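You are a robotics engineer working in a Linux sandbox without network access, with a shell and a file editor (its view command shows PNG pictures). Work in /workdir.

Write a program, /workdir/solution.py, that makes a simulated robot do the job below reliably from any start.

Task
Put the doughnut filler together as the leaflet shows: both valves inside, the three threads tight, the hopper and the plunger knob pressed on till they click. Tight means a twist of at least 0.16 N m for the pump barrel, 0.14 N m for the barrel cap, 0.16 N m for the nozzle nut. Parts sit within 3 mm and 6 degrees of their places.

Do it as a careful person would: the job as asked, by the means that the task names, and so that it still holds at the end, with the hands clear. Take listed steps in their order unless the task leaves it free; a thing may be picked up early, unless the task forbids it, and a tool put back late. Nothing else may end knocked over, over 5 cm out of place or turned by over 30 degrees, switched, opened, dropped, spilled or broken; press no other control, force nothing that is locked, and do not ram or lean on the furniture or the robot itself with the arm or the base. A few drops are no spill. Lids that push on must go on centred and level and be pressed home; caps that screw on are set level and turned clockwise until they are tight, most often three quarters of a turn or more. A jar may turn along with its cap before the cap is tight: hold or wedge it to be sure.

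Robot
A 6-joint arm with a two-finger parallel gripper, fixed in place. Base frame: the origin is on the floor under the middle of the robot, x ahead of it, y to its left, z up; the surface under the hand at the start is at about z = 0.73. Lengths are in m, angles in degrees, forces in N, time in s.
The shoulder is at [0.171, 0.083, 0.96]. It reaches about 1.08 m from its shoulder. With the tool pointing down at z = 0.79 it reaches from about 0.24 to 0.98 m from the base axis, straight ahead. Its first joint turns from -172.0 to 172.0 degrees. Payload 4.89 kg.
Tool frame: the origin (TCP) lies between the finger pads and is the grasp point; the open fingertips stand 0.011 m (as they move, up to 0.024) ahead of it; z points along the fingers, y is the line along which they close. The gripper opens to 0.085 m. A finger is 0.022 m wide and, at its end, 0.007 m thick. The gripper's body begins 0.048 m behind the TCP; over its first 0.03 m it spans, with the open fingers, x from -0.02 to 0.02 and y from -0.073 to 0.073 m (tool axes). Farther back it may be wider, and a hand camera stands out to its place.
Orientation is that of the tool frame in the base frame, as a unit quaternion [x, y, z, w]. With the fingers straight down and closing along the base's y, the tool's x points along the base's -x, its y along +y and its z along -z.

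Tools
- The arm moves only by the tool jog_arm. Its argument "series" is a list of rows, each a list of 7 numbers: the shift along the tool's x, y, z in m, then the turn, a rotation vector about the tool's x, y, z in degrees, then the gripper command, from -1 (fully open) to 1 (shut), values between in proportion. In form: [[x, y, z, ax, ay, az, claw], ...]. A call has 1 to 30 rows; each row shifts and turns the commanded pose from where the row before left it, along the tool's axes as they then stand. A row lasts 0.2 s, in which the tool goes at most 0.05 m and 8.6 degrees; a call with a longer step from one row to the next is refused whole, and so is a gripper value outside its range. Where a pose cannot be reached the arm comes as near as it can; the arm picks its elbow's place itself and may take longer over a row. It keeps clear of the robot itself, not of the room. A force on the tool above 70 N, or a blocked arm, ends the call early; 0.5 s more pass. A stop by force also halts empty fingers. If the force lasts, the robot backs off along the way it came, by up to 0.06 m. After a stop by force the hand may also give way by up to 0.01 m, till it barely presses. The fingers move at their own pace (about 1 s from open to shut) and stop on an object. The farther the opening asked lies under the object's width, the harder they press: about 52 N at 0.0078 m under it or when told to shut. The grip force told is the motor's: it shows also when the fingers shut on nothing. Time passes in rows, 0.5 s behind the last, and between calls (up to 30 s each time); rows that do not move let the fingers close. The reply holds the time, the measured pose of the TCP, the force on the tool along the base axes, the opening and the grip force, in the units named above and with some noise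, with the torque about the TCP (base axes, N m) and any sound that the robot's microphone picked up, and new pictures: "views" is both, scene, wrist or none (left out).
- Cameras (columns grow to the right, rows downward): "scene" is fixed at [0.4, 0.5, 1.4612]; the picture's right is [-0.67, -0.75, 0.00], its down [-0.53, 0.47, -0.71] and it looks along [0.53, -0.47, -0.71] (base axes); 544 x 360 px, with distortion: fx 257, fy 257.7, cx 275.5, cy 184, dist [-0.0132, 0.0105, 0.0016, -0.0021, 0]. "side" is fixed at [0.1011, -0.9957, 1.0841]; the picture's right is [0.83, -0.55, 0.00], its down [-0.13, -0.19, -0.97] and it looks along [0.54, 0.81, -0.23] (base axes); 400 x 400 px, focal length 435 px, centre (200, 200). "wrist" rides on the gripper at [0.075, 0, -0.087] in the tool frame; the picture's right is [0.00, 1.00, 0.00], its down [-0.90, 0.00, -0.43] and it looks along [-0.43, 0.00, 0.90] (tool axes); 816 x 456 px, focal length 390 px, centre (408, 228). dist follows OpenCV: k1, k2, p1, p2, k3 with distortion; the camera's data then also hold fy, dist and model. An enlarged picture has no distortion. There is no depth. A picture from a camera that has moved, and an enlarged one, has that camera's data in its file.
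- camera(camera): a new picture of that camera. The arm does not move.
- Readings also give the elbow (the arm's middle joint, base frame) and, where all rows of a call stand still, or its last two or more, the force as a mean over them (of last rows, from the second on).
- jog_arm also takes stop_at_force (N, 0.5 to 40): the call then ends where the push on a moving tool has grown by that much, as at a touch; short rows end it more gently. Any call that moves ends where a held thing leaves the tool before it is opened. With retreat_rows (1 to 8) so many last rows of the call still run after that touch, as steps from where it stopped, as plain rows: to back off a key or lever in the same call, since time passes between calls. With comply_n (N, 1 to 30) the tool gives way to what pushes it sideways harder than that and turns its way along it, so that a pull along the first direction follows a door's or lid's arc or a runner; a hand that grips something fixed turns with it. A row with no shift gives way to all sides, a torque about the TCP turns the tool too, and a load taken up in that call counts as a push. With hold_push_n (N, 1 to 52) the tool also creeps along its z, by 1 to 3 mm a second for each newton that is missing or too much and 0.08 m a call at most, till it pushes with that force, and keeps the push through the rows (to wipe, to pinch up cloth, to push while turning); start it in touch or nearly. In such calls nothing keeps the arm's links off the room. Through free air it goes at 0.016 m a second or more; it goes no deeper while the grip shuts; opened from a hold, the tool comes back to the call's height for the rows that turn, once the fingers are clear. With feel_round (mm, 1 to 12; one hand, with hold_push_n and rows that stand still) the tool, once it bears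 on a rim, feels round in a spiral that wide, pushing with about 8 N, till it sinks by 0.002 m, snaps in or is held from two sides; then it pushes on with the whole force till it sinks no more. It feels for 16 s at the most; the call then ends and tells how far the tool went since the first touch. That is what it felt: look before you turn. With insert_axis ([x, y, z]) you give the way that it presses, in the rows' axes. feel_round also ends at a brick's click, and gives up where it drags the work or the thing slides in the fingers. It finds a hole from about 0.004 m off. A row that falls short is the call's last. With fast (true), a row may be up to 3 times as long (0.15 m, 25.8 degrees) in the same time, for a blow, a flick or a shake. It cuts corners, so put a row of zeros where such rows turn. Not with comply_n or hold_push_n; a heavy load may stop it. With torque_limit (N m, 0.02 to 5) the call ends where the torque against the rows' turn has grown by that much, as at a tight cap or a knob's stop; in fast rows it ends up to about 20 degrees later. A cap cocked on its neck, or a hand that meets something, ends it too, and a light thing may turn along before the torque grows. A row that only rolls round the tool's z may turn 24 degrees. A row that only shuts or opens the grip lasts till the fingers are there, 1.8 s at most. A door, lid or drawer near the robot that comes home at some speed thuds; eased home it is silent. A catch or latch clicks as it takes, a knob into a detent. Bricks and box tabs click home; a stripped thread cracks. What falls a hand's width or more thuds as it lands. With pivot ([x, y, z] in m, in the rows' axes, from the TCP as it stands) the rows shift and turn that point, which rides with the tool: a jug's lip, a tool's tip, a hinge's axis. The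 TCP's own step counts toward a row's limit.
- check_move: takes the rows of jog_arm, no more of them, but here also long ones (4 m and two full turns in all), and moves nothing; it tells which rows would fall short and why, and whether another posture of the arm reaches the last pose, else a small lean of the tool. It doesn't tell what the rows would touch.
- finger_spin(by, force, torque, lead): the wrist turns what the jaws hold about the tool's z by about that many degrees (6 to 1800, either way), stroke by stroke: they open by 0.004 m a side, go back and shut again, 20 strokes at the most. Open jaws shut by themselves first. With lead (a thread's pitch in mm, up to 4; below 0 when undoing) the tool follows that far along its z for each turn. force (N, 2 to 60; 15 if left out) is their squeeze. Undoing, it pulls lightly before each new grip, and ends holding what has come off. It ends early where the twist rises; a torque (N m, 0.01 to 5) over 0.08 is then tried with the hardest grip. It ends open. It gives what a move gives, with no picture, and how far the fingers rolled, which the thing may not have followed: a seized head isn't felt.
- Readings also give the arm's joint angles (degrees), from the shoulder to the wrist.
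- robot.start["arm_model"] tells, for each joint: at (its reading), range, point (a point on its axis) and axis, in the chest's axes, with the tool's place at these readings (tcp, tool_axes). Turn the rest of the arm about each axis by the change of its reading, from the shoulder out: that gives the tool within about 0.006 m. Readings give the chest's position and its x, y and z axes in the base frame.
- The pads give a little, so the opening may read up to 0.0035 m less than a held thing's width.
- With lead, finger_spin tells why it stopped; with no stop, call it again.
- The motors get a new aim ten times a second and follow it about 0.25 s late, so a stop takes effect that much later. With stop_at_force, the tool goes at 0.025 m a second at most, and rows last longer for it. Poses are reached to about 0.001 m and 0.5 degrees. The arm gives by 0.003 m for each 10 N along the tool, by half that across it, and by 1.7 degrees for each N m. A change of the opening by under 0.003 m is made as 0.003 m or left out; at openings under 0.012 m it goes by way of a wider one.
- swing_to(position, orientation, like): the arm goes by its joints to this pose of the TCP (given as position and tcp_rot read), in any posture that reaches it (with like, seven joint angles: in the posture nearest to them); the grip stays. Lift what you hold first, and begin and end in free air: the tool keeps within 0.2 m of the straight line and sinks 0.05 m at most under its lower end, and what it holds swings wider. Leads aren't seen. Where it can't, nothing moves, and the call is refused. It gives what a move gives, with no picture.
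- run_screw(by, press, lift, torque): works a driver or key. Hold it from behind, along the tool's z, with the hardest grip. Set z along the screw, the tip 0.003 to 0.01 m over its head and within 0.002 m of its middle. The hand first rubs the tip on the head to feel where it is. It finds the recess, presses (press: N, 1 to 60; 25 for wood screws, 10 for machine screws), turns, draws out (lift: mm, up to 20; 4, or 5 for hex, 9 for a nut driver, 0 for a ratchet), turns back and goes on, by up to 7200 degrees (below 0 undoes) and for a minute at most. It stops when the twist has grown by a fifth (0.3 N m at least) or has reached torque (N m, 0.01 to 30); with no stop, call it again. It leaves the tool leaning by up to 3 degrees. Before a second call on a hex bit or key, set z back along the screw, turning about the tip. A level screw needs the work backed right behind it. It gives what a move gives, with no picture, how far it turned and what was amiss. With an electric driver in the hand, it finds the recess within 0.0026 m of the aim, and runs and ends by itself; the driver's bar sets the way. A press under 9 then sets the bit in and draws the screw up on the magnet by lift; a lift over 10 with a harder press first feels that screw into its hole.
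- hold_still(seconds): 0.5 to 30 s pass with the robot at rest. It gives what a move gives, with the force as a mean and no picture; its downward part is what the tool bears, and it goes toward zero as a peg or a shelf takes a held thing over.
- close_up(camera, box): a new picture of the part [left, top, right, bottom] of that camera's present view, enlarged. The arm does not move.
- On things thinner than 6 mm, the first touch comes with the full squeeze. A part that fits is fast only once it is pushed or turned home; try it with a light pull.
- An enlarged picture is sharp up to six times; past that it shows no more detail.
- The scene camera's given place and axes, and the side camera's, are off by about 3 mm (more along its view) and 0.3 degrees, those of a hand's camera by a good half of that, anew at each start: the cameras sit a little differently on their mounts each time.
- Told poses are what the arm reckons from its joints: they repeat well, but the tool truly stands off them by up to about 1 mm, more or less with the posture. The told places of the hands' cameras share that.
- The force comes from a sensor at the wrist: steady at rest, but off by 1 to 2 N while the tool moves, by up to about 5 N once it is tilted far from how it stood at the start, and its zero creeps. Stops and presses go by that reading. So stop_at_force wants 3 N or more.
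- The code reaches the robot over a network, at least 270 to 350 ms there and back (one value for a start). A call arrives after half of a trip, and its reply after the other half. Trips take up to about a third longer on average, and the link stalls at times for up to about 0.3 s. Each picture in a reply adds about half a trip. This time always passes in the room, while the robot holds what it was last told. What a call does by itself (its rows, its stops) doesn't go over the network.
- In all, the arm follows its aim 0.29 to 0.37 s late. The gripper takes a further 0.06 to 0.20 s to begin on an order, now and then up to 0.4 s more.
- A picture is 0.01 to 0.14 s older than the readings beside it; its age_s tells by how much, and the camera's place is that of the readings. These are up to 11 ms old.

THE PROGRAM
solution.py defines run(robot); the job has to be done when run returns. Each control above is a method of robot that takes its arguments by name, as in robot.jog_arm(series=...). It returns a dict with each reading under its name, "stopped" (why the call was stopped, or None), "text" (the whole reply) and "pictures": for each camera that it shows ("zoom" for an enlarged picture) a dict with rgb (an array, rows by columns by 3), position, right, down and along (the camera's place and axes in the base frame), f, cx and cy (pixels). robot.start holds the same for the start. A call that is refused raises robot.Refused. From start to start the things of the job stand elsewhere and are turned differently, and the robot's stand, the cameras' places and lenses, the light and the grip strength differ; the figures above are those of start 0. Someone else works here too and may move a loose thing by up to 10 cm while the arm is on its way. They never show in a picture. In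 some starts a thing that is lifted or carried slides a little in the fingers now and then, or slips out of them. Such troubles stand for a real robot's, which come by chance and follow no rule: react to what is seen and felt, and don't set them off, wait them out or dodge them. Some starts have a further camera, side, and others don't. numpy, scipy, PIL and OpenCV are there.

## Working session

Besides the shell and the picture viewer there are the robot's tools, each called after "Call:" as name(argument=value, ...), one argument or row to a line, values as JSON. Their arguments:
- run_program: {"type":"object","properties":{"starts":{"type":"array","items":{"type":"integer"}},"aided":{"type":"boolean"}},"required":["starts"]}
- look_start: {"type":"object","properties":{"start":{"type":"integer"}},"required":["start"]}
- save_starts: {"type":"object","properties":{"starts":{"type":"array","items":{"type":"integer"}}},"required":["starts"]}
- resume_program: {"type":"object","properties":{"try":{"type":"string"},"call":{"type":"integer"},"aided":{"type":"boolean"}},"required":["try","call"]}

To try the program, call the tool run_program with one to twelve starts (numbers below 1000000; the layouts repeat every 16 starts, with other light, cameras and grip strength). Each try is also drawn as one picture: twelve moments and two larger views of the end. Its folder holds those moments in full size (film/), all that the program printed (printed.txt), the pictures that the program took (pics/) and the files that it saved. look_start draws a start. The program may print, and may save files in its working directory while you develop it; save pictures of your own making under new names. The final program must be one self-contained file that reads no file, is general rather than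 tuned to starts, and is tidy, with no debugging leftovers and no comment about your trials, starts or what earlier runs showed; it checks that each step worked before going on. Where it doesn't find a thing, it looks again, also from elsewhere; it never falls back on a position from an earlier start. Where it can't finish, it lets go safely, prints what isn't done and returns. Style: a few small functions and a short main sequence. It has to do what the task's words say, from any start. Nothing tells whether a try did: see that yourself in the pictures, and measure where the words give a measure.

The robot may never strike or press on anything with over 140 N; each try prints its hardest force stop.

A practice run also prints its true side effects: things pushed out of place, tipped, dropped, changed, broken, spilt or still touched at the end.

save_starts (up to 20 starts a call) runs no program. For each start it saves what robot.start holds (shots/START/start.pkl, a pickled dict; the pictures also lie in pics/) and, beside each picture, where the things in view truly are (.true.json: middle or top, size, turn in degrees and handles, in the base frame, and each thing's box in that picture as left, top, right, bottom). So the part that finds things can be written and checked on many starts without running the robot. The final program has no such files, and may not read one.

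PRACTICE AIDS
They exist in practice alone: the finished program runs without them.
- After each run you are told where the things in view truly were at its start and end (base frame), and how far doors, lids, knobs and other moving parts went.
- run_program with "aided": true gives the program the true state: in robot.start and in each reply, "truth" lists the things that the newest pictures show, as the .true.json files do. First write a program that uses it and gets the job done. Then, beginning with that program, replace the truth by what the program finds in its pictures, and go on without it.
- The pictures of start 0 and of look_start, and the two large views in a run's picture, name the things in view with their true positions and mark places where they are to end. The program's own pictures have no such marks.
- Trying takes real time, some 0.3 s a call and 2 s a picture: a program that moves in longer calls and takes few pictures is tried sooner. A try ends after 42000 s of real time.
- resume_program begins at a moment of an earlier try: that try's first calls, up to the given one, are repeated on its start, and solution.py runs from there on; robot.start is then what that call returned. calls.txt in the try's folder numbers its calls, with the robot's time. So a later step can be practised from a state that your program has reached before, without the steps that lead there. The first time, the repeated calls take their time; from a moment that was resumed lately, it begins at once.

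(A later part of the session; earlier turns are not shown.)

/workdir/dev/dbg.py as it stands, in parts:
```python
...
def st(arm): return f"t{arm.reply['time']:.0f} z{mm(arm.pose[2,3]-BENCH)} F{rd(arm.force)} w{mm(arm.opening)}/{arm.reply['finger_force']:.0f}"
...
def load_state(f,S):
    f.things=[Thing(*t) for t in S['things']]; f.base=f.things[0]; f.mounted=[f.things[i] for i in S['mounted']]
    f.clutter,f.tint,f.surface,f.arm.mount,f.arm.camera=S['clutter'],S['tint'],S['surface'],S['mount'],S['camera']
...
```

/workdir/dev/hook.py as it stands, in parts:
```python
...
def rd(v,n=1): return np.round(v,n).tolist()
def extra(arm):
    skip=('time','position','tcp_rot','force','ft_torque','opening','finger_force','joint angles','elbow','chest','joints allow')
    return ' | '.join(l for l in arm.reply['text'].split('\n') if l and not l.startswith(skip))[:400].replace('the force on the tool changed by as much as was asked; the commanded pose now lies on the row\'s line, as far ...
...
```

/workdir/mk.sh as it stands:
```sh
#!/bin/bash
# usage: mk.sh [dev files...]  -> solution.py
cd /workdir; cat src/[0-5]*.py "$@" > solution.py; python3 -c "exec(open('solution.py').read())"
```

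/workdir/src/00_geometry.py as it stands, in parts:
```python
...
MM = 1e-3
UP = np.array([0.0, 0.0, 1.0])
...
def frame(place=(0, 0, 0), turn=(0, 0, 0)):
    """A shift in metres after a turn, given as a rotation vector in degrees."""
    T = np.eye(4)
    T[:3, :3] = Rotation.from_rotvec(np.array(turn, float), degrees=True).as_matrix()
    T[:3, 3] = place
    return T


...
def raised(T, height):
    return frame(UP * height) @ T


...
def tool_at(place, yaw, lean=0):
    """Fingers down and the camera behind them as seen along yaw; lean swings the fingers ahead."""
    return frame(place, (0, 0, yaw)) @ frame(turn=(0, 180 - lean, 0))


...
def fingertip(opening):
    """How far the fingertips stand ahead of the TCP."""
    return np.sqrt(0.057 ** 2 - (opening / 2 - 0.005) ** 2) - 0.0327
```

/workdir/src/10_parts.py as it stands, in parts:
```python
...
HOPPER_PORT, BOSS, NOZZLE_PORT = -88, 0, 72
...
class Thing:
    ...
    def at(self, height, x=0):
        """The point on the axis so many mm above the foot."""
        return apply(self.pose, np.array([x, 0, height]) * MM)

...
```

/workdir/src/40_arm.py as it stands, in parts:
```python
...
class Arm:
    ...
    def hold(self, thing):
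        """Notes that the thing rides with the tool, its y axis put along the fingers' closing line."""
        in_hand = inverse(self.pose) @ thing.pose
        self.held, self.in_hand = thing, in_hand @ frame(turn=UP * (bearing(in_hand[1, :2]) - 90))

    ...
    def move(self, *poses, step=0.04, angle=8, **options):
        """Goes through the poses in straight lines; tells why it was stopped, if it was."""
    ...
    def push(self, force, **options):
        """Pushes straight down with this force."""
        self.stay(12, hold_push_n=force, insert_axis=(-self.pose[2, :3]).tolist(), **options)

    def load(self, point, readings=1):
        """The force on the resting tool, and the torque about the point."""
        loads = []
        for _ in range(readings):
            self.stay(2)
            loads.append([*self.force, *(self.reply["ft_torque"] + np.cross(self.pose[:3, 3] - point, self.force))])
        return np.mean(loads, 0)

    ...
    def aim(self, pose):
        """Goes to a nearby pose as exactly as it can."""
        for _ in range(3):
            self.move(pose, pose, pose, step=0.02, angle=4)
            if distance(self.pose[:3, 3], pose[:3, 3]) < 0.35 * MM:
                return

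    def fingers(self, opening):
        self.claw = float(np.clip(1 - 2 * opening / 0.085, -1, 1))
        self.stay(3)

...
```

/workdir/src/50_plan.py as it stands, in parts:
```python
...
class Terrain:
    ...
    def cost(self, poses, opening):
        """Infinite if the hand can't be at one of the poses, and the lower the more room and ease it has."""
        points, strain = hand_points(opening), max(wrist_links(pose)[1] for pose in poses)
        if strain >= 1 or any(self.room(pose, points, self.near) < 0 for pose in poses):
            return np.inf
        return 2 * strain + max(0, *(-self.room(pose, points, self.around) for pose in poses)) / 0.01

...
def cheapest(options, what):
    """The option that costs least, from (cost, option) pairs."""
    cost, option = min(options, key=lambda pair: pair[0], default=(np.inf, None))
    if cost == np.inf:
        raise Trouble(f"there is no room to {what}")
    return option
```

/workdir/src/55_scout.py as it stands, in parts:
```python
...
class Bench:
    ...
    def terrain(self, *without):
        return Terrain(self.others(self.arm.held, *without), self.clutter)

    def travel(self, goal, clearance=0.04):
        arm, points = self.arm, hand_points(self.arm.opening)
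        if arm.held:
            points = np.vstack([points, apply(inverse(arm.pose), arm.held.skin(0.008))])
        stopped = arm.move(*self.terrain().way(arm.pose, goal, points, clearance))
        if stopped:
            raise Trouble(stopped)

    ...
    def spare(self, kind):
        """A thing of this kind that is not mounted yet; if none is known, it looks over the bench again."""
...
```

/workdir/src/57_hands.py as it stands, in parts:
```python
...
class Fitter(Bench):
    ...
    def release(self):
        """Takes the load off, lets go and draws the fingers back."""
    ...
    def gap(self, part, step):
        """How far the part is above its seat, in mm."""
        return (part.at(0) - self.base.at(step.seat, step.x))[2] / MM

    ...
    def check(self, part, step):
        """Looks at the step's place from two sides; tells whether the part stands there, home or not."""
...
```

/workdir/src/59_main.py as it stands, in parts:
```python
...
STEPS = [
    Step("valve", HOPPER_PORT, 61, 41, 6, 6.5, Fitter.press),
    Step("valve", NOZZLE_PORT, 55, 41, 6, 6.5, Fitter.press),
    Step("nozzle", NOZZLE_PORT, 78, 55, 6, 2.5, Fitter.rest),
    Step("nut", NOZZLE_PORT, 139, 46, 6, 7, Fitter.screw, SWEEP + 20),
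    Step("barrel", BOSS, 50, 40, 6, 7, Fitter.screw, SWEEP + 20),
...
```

```bash
cd /workdir && awk '/STATE 9/{f=1} f' runs/020_start101/log.txt | grep -v "base check" | cut -c1-170 | head -42; echo; awk '/fit#92 hopper/{f=1} f' runs/020_start100/log.txt | cut -c1-170 | head -24; grep -B3 -A8 "barrel check_held 0.36" runs/020_start100/log.txt | cut -c1-150
```

```text
STATE 9 time 2005.3
   fit#95 hopper look_over 0.6 moved [0.4, -0.1, 1.0] 0.2 tilt 67.5 z 15.3
   fit#96 hopper grasp 0.77 moved [-0.3, 0.5, 0.5] 0.3 tilt 67.7 z 15.8
   fit#97 hopper grasp 0.75 moved [-1.7, -0.7, -0.3] 1.0 tilt 67.8 z 15.8
 grasp hopper t2052 z72.5 F[-2.1, 1.7, 2.3] w5.9/58 inhand [41.8, -46.9, 131.4] lean 48.0
   fit#98 hopper check_held 0.75 moved [-0.1, -0.1, -0.0] 0.0 tilt 67.5 z 45.3
   fit#99 hopper check_held 0.76 moved [-0.5, -0.1, -0.1] 0.2 tilt 67.5 z 45.2
   fit#100 hopper check_held 0.76 moved [-0.0, -0.0, 0.0] 0.0 tilt 0.3 z 80.3
   fit#101 hopper check_held 0.76 moved [-0.0, -0.1, 0.0] 0.0 tilt 0.3 z 80.3
   fit#101 base insert 0.66 moved [-0.2, -0.4, -0.0] 0.0 tilt 0.1 z -0.1
    ~ t2074 z190.2 F[0.0, 1.0, 1.4] w5.9/57 stopped in row 11: F
 lower gap 1.0 off [0.1, -0.0] tilt 0.0 t2074 z190.2 F[0.0, 1.0, 1.4] w5.9/57
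    ~ t2095 z193.9 F[0.4, 0.4, 1.8] w82.7/0 stopped in row 6: F
 push 12  t2098 z193.5 F[-2.1, 0.9, 10.7] w83.5/4 foot None mean force: [-1.58, 1.11, 10.96]
 push 20  t2102 z195.8 F[-1.3, 1.0, 25.5] w74.9/11 foot None mean force: [-2.11, 1.31, 19.31]
 push 28  t2106 z191.4 F[-1.3, 2.5, 26.7] w83.5/15 foot None mean force: [-1.41, 2.72, 26.4]
    ~ t2109 z185.5 F[-4.4, 3.1, 36.2] w85.4/20 mf: [-3.09, 4.4, 33.05] | heard: snap
 push 36  t2109 z185.5 F[-4.4, 3.1, 36.2] w85.4/20 foot None mean force: [-3.09, 4.4, 33.05] | heard: snap
    ~ t2111 z216.3 F[-0.2, 0.2, -0.2] w85.0/0 heard: pop | stopped in row 3: the held thing left the tool; the commanded pose is now the measured one
   fit#102 hopper check 0.74 moved [0.3, 0.1, -0.3] 0.1 tilt 0.2 z 50.1
   fit#103 hopper check 0.74 moved [0.3, 0.1, -5.3] 0.1 tilt 0.2 z 50.1
CHECK hopper True -0.3 tilt 0.2 t2126 z231.7 F[-0.4, 0.2, 1.1] w85.0/0
    ~ t2139 z192.9 F[0.1, 1.5, 2.8] w82.3/2 stopped in row 7: F
 push 12  t2143 z192.5 F[-2.4, 1.9, 11.7] w83.1/5 foot None mean force: [-2.39, 1.67, 10.94]
 push 20  t2146 z192.9 F[-3.3, 2.9, 19.6] w82.3/10 foot None mean force: [-3.48, 2.68, 19.45]
    ~ t2150 z191.0 F[-3.8, 2.1, 29.1] w84.2/17 mf: [-3.22, 2.41, 27.13] | heard: snap
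 push 28  t2150 z191.0 F[-3.8, 2.1, 29.1] w84.2/17 foot None mean force: [-3.22, 2.41, 27.13] | heard: snap
    ~ t2152 z225.2 F[0.2, 0.0, 0.2] w80.3/0 stopped in row 4: the held thing left the tool; the commanded pose is now the measured one
   fit#104 hopper check 0.74 moved [0.1, 0.1, -0.3] 0.1 tilt 0.2 z 50.1
   fit#105 hopper check 0.74 moved [0.1, 0.1, -5.3] 0.1 tilt 0.2 z 50.1
CHECK hopper True -0.3 tilt 0.2 t2169 z232.2 F[-0.3, 0.1, 0.4] w85.0/0
STATE 10 time 2168.8
   fit#106 lid grasp 0.62 moved [0.2, -0.2, 0.0] 0.0 tilt 0.0 z -0.0
   fit#107 lid grasp 0.61 moved [-0.4, -0.7, 0.0] 0.0 tilt 0.1 z 0.3
 grasp lid t2193 z44.9 F[-0.1, 0.9, 0.9] w25.7/58 inhand [0.7, -0.3, 44.6] lean 0.0
   fit#108 lid check_held 0.64 moved [0.1, 0.0, 0.0] 0.0 tilt 0.1 z 29.9
   fit#109 lid check_held 0.72 moved [-0.0, 0.0, -0.0] 0.0 tilt 0.3 z 201.7
   fit#109 base insert 0.72 moved [0.0, -0.0, -0.0] 0.0 tilt 0.1 z -0.1
   fit#110 hopper insert 0.84 moved [0.0, 0.2, -0.0] 0.0 tilt 0.2 z 50.1
    ~ t2213 z223.6 F[-0.8, 0.4, 1.0] w25.7/58 stopped in row 6: F
 lower gap 4.9 off [-0.1, -0.3] tilt 0.0 t2213 z223.6 F[-0.8, 0.4, 1.0] w25.7/58
 push 12  t2217 z218.9 F[-1.5, 1.3, 9.8] w25.7/59 foot 174.3 mean force: [-2.61, 1.34, 8.46]

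   fit#92 hopper grasp 0.73 moved [-0.1, -0.7, 0.9] 0.5 tilt 67.0 z 16.1
   fit#93 hopper grasp 0.72 moved [2.7, 2.0, -0.5] 0.9 tilt 67.3 z 15.6
 grasp hopper t2135 z74.4 F[0.3, 0.7, 2.3] w5.1/52 inhand [40.8, -46.2, 130.9] lean 47.0
   fit#94 hopper check_held 0.22 moved [-0.2, -0.7, -0.0] 0.0 tilt 67.0 z 44.2
   fit#95 hopper check_held 0.52 moved [-2.0, 13.4, -28.8] 13.6 tilt 53.5 z 15.4
   fit#96 hopper check_held 0.52 moved [-0.3, 0.0, -0.0] 0.0 tilt 0.6 z 82.8
   fit#97 hopper check_held 0.8 moved [4.1, 0.6, -0.1] 2.9 tilt 3.4 z 82.7
   fit#98 base insert 0.56 moved [-0.1, 1.2, -0.0] 0.0 tilt 0.0 z -0.0
    ~ t2155 z192.7 F[0.8, -0.4, 0.2] w4.5/51 stopped in row 11: F
 lower gap 1.2 off [1.3, 0.4] tilt 0.0 t2155 z192.7 F[0.8, -0.4, 0.2] w4.5/51
    ~ t2174 z193.6 F[0.6, -0.9, 1.2] w83.5/0 stopped in row 7: F
 push 12  t2177 z193.8 F[0.8, -0.7, 12.8] w82.6/6 foot None mean force: [0.39, -0.59, 11.39]
    ~ t2180 z190.1 F[-0.4, -0.7, 1.4] w83.2/0 mf: [-0.3, -3.18, 17.71] | heard: snap | stopped in row 12: the held thing left the tool; the commanded pose is now the meas
 push 20  t2180 z190.1 F[-0.4, -0.7, 1.4] w83.2/0 foot None 
   fit#99 base check 0.51 moved [0.1, -1.5, 0.0] 0.0 tilt 0.0 z -0.0
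   fit#100 hopper check 0.74 moved [0.5, 0.3, -0.1] 0.1 tilt 0.1 z 50.4
   fit#101 hopper check 0.74 moved [0.5, 0.3, -5.1] 0.1 tilt 0.1 z 50.4
CHECK hopper True -0.1 tilt 0.1 t2199 z231.3 F[0.8, -0.7, 0.1] w83.2/0
STATE 10 time 2198.7
   fit#102 lid grasp 0.69 moved [1.3, 0.7, 0.0] 0.0 tilt 0.0 z -0.0
   fit#103 lid grasp 0.44 moved [0.6, -0.5, 0.0] 0.0 tilt 0.1 z -0.6
 grasp lid t2222 z44.8 F[0.7, -0.5, 0.2] w25.6/54 inhand [-0.0, 0.3, 45.4] lean 0.0
   fit#104 lid check_held 0.71 moved [1.3, -0.4, 0.0] 0.0 tilt 0.0 z 29.2
   fit#105 lid check_held 0.75 moved [1.2, -0.5, 0.5] 0.3 tilt 0.3 z 29.7
   fit#29 barrel grasp 0.58 moved [0.7, 1.2, 0.0] 0.0 tilt 90.9 z 18.8
 grasp barrel t807 z26.2 F[1.4, 1.6, 0.2] w38.1/54 inhand [32.5, -1.0, 52.2] lean 51.0
   fit#30 barrel check_held 0.59 moved [-0.0, 0.1, -0.0] 0.0 tilt 90.7 z 48.4
   fit#31 barrel check_held 0.36 moved [-1.0, 0.7, -0.0] 0.0 tilt 0.3 z 24.0
   fit#32 barrel check_held 0.45 moved [-3.4, 5.8, 3.7] 8.5 tilt 8.2 z 27.7
    ~ t827 z62.8 F[1.3, 1.4, 0.0] w36.8/54 stopped in row 1: F
 lower gap 6.4 off [-0.3, -0.1] tilt 0.0 t827 z62.8 F[1.3, 1.4, 0.0] w36.8/54
   fit#33 barrel look_over 0.61 moved [-1.2, 0.2, -0.0] 0.0 tilt 0.0 z -0.0
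   fit#34 barrel grasp 0.63 moved [-0.1, 0.0, -0.0] 0.0 tilt 0.0 z -0.0
   fit#35 barrel grasp 0.63 moved [-0.1, -0.8, -0.0] 0.0 tilt 0.1 z -0.1
 grasp barrel t872 z78.9 F[0.5, -0.5, 0.0] w36.8/54 inhand [-0.9, -0.7, 79.0] lean 0.0
   fit#36 barrel check_held 0.71 moved [0.1, 0.1, -0.0] 0.0 tilt 0.1 z 30.4
```

```bash
cd /workdir && for d in runs/018_start66 runs/019_start{80,81,87,88,92,93} runs/020_start{99,100,101,102,105,106,107,110}; do echo -n "${d##*t}: "; awk '/STATE 9/{f=1} /STATE 10/{f=0} f&&/w(7|8)[0-9]\.[0-9]\/[0-9]+ stopped in row [0-9]+: F/{printf "| touch %s ",$3} f&&/^ push/&&/foot None/{match($0,/w[0-9.]+/); w=substr($0,RSTART,RLENGTH); match($0,/F\[[^]]*\]/); F=substr($0,RSTART+1,RLENGTH-1); gsub(/ /,"",F); printf "%s:%s %s %s%s ",$2,$4,w,F,($0~/snap/?"*":"")}' $d/log.txt | cut -c1-330; echo; done
```

```text
66: | touch z193.4 20:z193.2 w83.6 [-2.7,-0.2,21.2] 35:z190.7 w86.0 [-5.6,1.5,34.9]* 52:z190.1 w87.0 [-9.2,3.5,52.9] | touch z193.1 20:z192.3 w83.6 [-4.7,1.7,19.7]* 35:z191.7 w84.7 [-5.5,2.0,33.9] 52:z190.9 w86.0 [-8.7,3.6,51.9] | touch z192.4 20:z192.4 w83.6 [-5.3,2.0,21.5] 35:z190.9 w86.0 [-6.5,4.3,34.9] 52:z190.1 w87.0 [-9.1,5.5,

80: | touch z193.7 20:z192.8 w83.6 [-1.5,0.3,19.8] 35:z193.4 w80.8 [-1.4,0.5,8.3] 

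81: | touch z192.9 20:z189.2 w83.6 [1.7,6.2,17.6]* 

87: | touch z193.2 20:z191.8 w83.2 [-0.4,1.4,21.9]* 

88: | touch z193.9 20:z190.4 w87.2 [-0.5,1.5,15.0]* 

92: | touch z193.5 20:z193.3 w83.5 [-0.9,0.8,21.2] 35:z191.3 w85.5 [-5.0,3.7,35.2]* 

93: | touch z193.3 20:z193.3 w84.0 [-0.8,-0.1,18.5] 35:z191.7 w85.7 [-4.7,3.8,34.9]* 

99: | touch z193.7 12:z192.9 w83.5 [-0.5,0.6,11.7] 20:z193.6 w82.5 [-0.4,0.3,19.7] 28:z191.3 w84.5 [-0.8,1.4,27.0] 36:z189.3 w85.5 [-2.5,2.7,36.1]* 

100: | touch z193.6 12:z193.8 w82.6 [0.8,-0.7,12.8] 20:z190.1 w83.2 [-0.4,-0.7,1.4] 

101: | touch z193.9 12:z193.5 w83.5 [-2.1,0.9,10.7] 20:z195.8 w74.9 [-1.3,1.0,25.5] 28:z191.4 w83.5 [-1.3,2.5,26.7] 36:z185.5 w85.4 [-4.4,3.1,36.2]* | touch z192.9 12:z192.5 w83.1 [-2.4,1.9,11.7] 20:z192.9 w82.3 [-3.3,2.9,19.6] 28:z191.0 w84.2 [-3.8,2.1,29.1]* 

102: | touch z194.1 12:z193.4 w83.6 [-0.1,-1.0,11.9] 20:z193.0 w81.9 [-3.7,-0.7,20.9]* 

105: | touch z194.0 12:z193.5 w83.5 [-1.8,0.3,12.2] 20:z193.9 w82.8 [-2.1,0.1,20.4] 28:z191.1 w83.5 [-4.0,1.3,28.9]* 

106: | touch z194.9 12:z195.2 w81.9 [1.7,0.5,10.3] 20:z194.9 w82.5 [0.5,1.4,19.6] 28:z193.1 w83.6 [-1.4,3.1,28.7]* 

107: | touch z194.2 12:z193.6 w83.6 [-1.4,1.6,11.8] 20:z193.1 w82.3 [-2.0,3.0,19.1]* 

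110: | touch z194.3 12:z194.7 w81.3 [-1.6,0.4,15.1] 20:z194.4 w81.9 [-2.4,0.9,19.5] 28:z188.8 w85.1 [-10.2,-6.6,24.0]* 
```

```bash
cd /workdir && awk '$2>2070 && $2<2082' runs/020_start101/calls.txt; cat > dev/p1.py <<'E'


def run(robot):
    S=pickle.load(open('/workdir/runs/020_start101/state9.pkl','rb'))
    robot.start['pictures']=robot.camera(camera='wrist')['pictures']
    f=Fitter(robot); load_state(f,S); arm=f.arm; step=STEPS[9]
    part=f.spare('hopper'); part.pose=frame(f.base.at(51.5,HOPPER_PORT)); arm.claw=1.0; arm.hold(part); f.zero=np.r_[0,1,-1,0,0,0]
    if MODE=='pinch':
        for force in range(12,53,8):
            if not arm.clicked: arm.push(force); print(force,st(arm),rd(arm.reply['ft_torque'],2),extra(arm))
        f.release(); print('released',arm.clicked)
    else:
        f.release(); terrain=f.terrain(part)
        off=np.sqrt(44.5**2-(MODE/2+3.5)**2)*MM if MODE else 0
        rim=lambda yaw: tool_at(part.at(131)+UP*(fingertip(MODE*MM)+0.006),yaw)@frame((off,0 if MODE else 0.0445,0))
        arm.fingers(max(MODE,0)*MM)
        goal=cheapest(((terrain.cost([rim(yaw)],MODE*MM),rim(yaw)) for yaw in range(0,360,10)),'press')
        f.travel(goal); arm.aim(goal); arm.move(raised(goal,-0.02),step=0.002,stop_at_force=5); print('touch',st(arm))
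        for force in range(12,53,8):
            arm.push(force); print(force,st(arm),rd(arm.reply['ft_torque'],2),extra(arm))
        arm.aim(raised(goal,0.04)); print('lifted',arm.clicked)
    print(f.check(part,step),f.gap(part,step),arm.clicked)
E
echo "MODE=68" > dev/p0.py; ./mk.sh dev/hook.py dev/dbg.py dev/p1.py dev/p0.py
```

```text
1054 2071.2 s jog_arm
1055 2074.2 s jog_arm
1056 2075.9 s jog_arm
1057 2077.2 s jog_arm
1058 2078.6 s jog_arm
1059 2080.7 s jog_arm
```

Call:
resume_program(
  try="runs/020_start101",
  call=1055,
)

```text
start 101: the program ran to its end; ended at 2131 s after 26 calls; force stops 0; side effects: none; picture: runs/021_start101/film.png
truly, at the start (base frame, m): filler base middle [0.578, -0.185, 0.76], turned -90.0 degrees; valve middle [0.401, -0.106, 0.748], turned 109.0 degrees; valve middle [0.762, 0.111, 0.748], turned -167.0 degrees; piston middle [0.636, -0.45, 0.791], turned -69.0 degrees; return spring middle [0.545, -0.369, 0.745], turned 165.0 degrees; filling nozzle middle [0.721, -0.44, 0.772], turned -171.0 degrees; hopper lid middle [0.73, 0.29, 0.747], turned -71.0 degrees; pump barrel middle [0.453, -0.191, 0.749], turned 135.0 degrees; barrel cap middle [0.48, -0.419, 0.738], turned -150.0 degrees; plunger knob middle [0.56, -0.473, 0.744], turned 102.0 degrees; nozzle nut middle [0.663, -0.353, 0.738], turned -61.0 degrees; hopper middle [0.704, -0.168, 0.77], turned -2.0 degrees; draining board middle [0.598, 0.04, 0.739], turned -90.0 degrees; leaflet middle [0.867, -0.185, 0.863], turned -90.0 degrees
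truly, at the end (base frame, m): filler base middle [0.578, -0.184, 0.76], turned -90.0 degrees; valve middle [0.579, -0.269, 0.789], turned 49.0 degrees; valve middle [0.579, -0.109, 0.789], turned 161.0 degrees; piston middle [0.579, -0.196, 0.837], turned -48.0 degrees; return spring middle [0.579, -0.196, 0.866], turned -174.0 degrees; filling nozzle middle [0.579, -0.268, 0.827], turned -171.0 degrees; hopper lid middle [0.73, 0.29, 0.747], turned -71.0 degrees; pump barrel middle [0.579, -0.196, 0.808], turned -160.0 degrees; barrel cap middle [0.579, -0.196, 0.843], turned -49.0 degrees; plunger knob middle [0.579, -0.196, 0.898], turned 122.0 degrees; nozzle nut middle [0.579, -0.268, 0.784], turned -28.0 degrees; hopper middle [0.578, -0.108, 0.847], turned 69.0 degrees; draining board middle [0.598, 0.04, 0.739], turned -90.0 degrees; leaflet middle [0.867, -0.185, 0.863], turned -90.0 degrees; piston holder middle [0.636, -0.45, 0.741], turned -69.0 degrees
touch t2092 z199.0 F[0.2, 0.5, 1.7] w67.9/0
12 t2096 z198.6 F[-2.6, 1.5, 13.2] w68.6/4 [-0.02, 0.0, -0.02] mean force: [-1.99, 1.54, 11.09]
20 t2099 z198.8 F[-4.4, 2.0, 19.8] w67.5/7 [-0.15, 0.1, -0.03] mean force: [-4.15, 2.04, 19.49]
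28 t2102 z195.2 F[-2.9, 1.3, 22.7] w70.6/11 [0.01, 0.24, -0.01] mean force: [-4.43, 1.76, 25.38]
36 t2104 z184.1 F[0.3, 0.1, -0.3] w69.4/0 [0.07, -0.11, -0.03] mean force: [-1.63, 3.94, 22.56] | stopped in row 5: the held thing left the tool; the commanded pose is now the measured one
44 t2108 z159.4 F[-2.2, 0.1, 43.4] w71.4/8 [-0.83, 0.6, -0.01] mean force: [0.12, 0.67, 25.71]
52 t2111 z159.0 F[-4.3, -0.7, 51.3] w71.4/8 [-1.02, 0.73, -0.09] mean force: [-4.04, -0.63, 50.83]
lifted False
True 1.1407112216728077 False
```

```bash
cd /workdir && cat > dev/p1.py <<'E'


def run(robot):
    S=pickle.load(open('/workdir/runs/020_start101/state9.pkl','rb'))
    robot.start['pictures']=robot.camera(camera='wrist')['pictures']
    f=Fitter(robot); load_state(f,S); arm=f.arm; step=STEPS[9]
    part=f.spare('hopper'); part.pose=frame(f.base.at(51.5,HOPPER_PORT)); arm.claw=1.0; arm.hold(part); f.zero=np.r_[0,1,-1,0,0,0]
    def pushes():
        for force in range(12,53,8):
            arm.push(force); print(force,st(arm),rd(arm.reply['ft_torque'],2),extra(arm).partition('|')[2][:60])
    if MODE=='pinch':
        for force in range(12,53,8):
            if not arm.clicked: arm.push(force); print(force,st(arm),rd(arm.reply['ft_torque'],2),extra(arm).partition('|')[2][:60])
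        f.release(); print('released',arm.clicked)
    else:
        f.release(); terrain=f.terrain(part)
        for w,side in MODE:
            rim=lambda yaw: tool_at(part.at(131)+UP*(fingertip(w*MM)+0.006),yaw)@frame((0,side*MM,0))
            arm.fingers(w*MM)
            goal=cheapest(((terrain.cost([rim(yaw)],w*MM),rim(yaw)) for yaw in range(0,360,10)),'press')
            f.travel(goal); arm.aim(goal); arm.move(raised(goal,-0.075),step=0.003,stop_at_force=5); print('touch',w,side,st(arm))
            pushes()
            arm.aim(raised(goal,0.04)); print('lifted',arm.clicked)
    print(f.check(part,step),f.gap(part,step),arm.clicked)
E
echo "MODE=[(60,0),(40,0),(0,44.5),(85,0)]" > dev/p0.py; ./mk.sh dev/hook.py dev/dbg.py dev/p1.py dev/p0.py
```

```text
(no output)
```

Call:
resume_program(
  try="runs/020_start101",
  call=1055,
)

```text
start 101: the program ran to its end; ended at 2249 s after 71 calls; force stops 0; side effects: none; picture: runs/022_start101/film.png
truly, at the start (base frame, m): filler base middle [0.578, -0.185, 0.76], turned -90.0 degrees; valve middle [0.401, -0.106, 0.748], turned 109.0 degrees; valve middle [0.762, 0.111, 0.748], turned -167.0 degrees; piston middle [0.636, -0.45, 0.791], turned -69.0 degrees; return spring middle [0.545, -0.369, 0.745], turned 165.0 degrees; filling nozzle middle [0.721, -0.44, 0.772], turned -171.0 degrees; hopper lid middle [0.73, 0.29, 0.747], turned -71.0 degrees; pump barrel middle [0.453, -0.191, 0.749], turned 135.0 degrees; barrel cap middle [0.48, -0.419, 0.738], turned -150.0 degrees; plunger knob middle [0.56, -0.473, 0.744], turned 102.0 degrees; nozzle nut middle [0.663, -0.353, 0.738], turned -61.0 degrees; hopper middle [0.704, -0.168, 0.77], turned -2.0 degrees; draining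 board middle [0.598, 0.04, 0.739], turned -90.0 degrees; leaflet middle [0.867, -0.185, 0.863], turned -90.0 degrees
truly, at the end (base frame, m): filler base middle [0.579, -0.184, 0.76], turned -90.0 degrees; valve middle [0.579, -0.109, 0.789], turned 161.0 degrees; return spring middle [0.579, -0.196, 0.866], turned -174.0 degrees; filling nozzle middle [0.579, -0.268, 0.827], turned -171.0 degrees; hopper lid middle [0.73, 0.29, 0.747], turned -71.0 degrees; pump barrel middle [0.579, -0.196, 0.808], turned -160.0 degrees; barrel cap middle [0.579, -0.196, 0.843], turned -49.0 degrees; plunger knob middle [0.579, -0.196, 0.898], turned 122.0 degrees; nozzle nut middle [0.579, -0.268, 0.784], turned -28.0 degrees; hopper middle [0.578, -0.108, 0.846], turned 69.0 degrees; draining board middle [0.598, 0.04, 0.739], turned -90.0 degrees; leaflet middle [0.867, -0.185, 0.863], turned -90.0 degrees; piston holder middle [0.636, -0.45, 0.741], turned -69.0 degrees
touch 60 0 t2095 z191.8 F[-0.4, -0.1, 0.8] w59.7/0
12 t2099 z177.8 F[0.3, 0.3, 7.8] w59.3/0 [-0.09, -0.01, -0.03] 
20 t2102 z172.7 F[0.0, -0.2, 19.7] w58.1/0 [-0.24, 0.2, -0.01] 
28 t2106 z172.6 F[-2.2, 0.3, 28.2] w58.9/0 [-0.2, 0.23, -0.02] 
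36 t2110 z168.5 F[-8.1, -8.9, 29.1] w64.4/15 [-0.84, 0.66, -0.05] 
44 t2113 z159.3 F[-13.3, -4.7, 43.0] w64.4/15 [0.57, -0.61, -0.01]  heard: snap
52 t2116 z158.8 F[-13.4, -4.4, 51.6] w65.1/18 [0.7, -0.56, -0.05] 
lifted False
touch 40 0 t2136 z161.1 F[0.4, 0.8, 0.8] w40.6/0
12 t2139 z161.3 F[-2.8, 1.6, 11.9] w41.0/1 [-0.25, 0.03, -0.04] 
20 t2143 z161.4 F[-4.2, 2.8, 21.5] w41.0/0 [-0.24, 0.12, -0.05] 
28 t2146 z161.3 F[-3.7, 4.0, 28.5] w41.0/0 [-0.29, 0.14, -0.06] 
36 t2150 z161.3 F[-5.7, 5.5, 38.0] w41.0/0 [-0.28, 0.13, -0.02]  heard: snap
44 t2153 z161.3 F[-6.2, 5.9, 42.8] w41.0/1 [-0.34, 0.21, -0.08] 
52 t2157 z161.3 F[-8.0, 6.7, 52.4] w41.0/0 [-0.33, 0.22, -0.07] 
lifted True
touch 0 44.5 t2174 z204.9 F[0.5, 0.4, 1.0] w0.0/40
12 t2177 z204.8 F[-2.2, 1.4, 12.4] w0.0/49 [-0.08, 0.09, -0.01] 
20 t2181 z204.7 F[-3.8, 2.2, 19.3] w0.0/48 [-0.1, 0.12, -0.03] 
28 t2184 z204.7 F[-5.5, 2.9, 28.2] w0.0/49 [-0.07, 0.17, -0.07] 
36 t2188 z204.6 F[-6.8, 3.2, 35.3] w0.0/48 [-0.02, 0.15, -0.08] 
44 t2191 z204.6 F[-5.9, 3.3, 43.8] w0.0/49 [0.08, 0.18, -0.1] 
52 t2194 z204.6 F[-7.4, 4.5, 50.7] w0.0/49 [0.01, 0.21, -0.12] 
lifted True
touch 85 0 t2210 z191.9 F[0.1, 0.6, 1.2] w85.0/0
12 t2214 z191.7 F[-2.7, 1.9, 10.0] w85.4/0 [-0.13, -0.01, -0.04] 
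20 t2217 z191.7 F[-4.5, 3.2, 20.0] w85.4/1 [-0.14, 0.08, -0.03] 
28 t2220 z191.6 F[-6.3, 4.1, 26.7] w85.4/2 [-0.14, 0.09, -0.05] 
36 t2224 z191.4 F[-7.4, 4.5, 35.6] w86.2/2 [-0.09, 0.16, -0.08] 
44 t2227 z189.2 F[-3.7, 2.8, 43.0] w88.1/12 [-0.27, 0.03, -0.1] 
52 t2231 z189.0 F[-5.9, 4.2, 53.4] w88.1/13 [-0.31, 0.05, -0.12] 
lifted True
True 0.24218025487177108 True
```

```bash
cd /workdir && wc -l src/* && cat mk.sh
```

```text
  168 src/00_geometry.py
   72 src/10_parts.py
  146 src/20_vision.py
  182 src/30_survey.py
  137 src/40_arm.py
   44 src/50_plan.py
  153 src/55_scout.py
  296 src/57_hands.py
   70 src/59_main.py
 1268 total
#!/bin/bash
# usage: mk.sh [dev files...]  -> solution.py
cd /workdir; cat src/[0-5]*.py "$@" > solution.py; python3 -c "exec(open('solution.py').read())"
```

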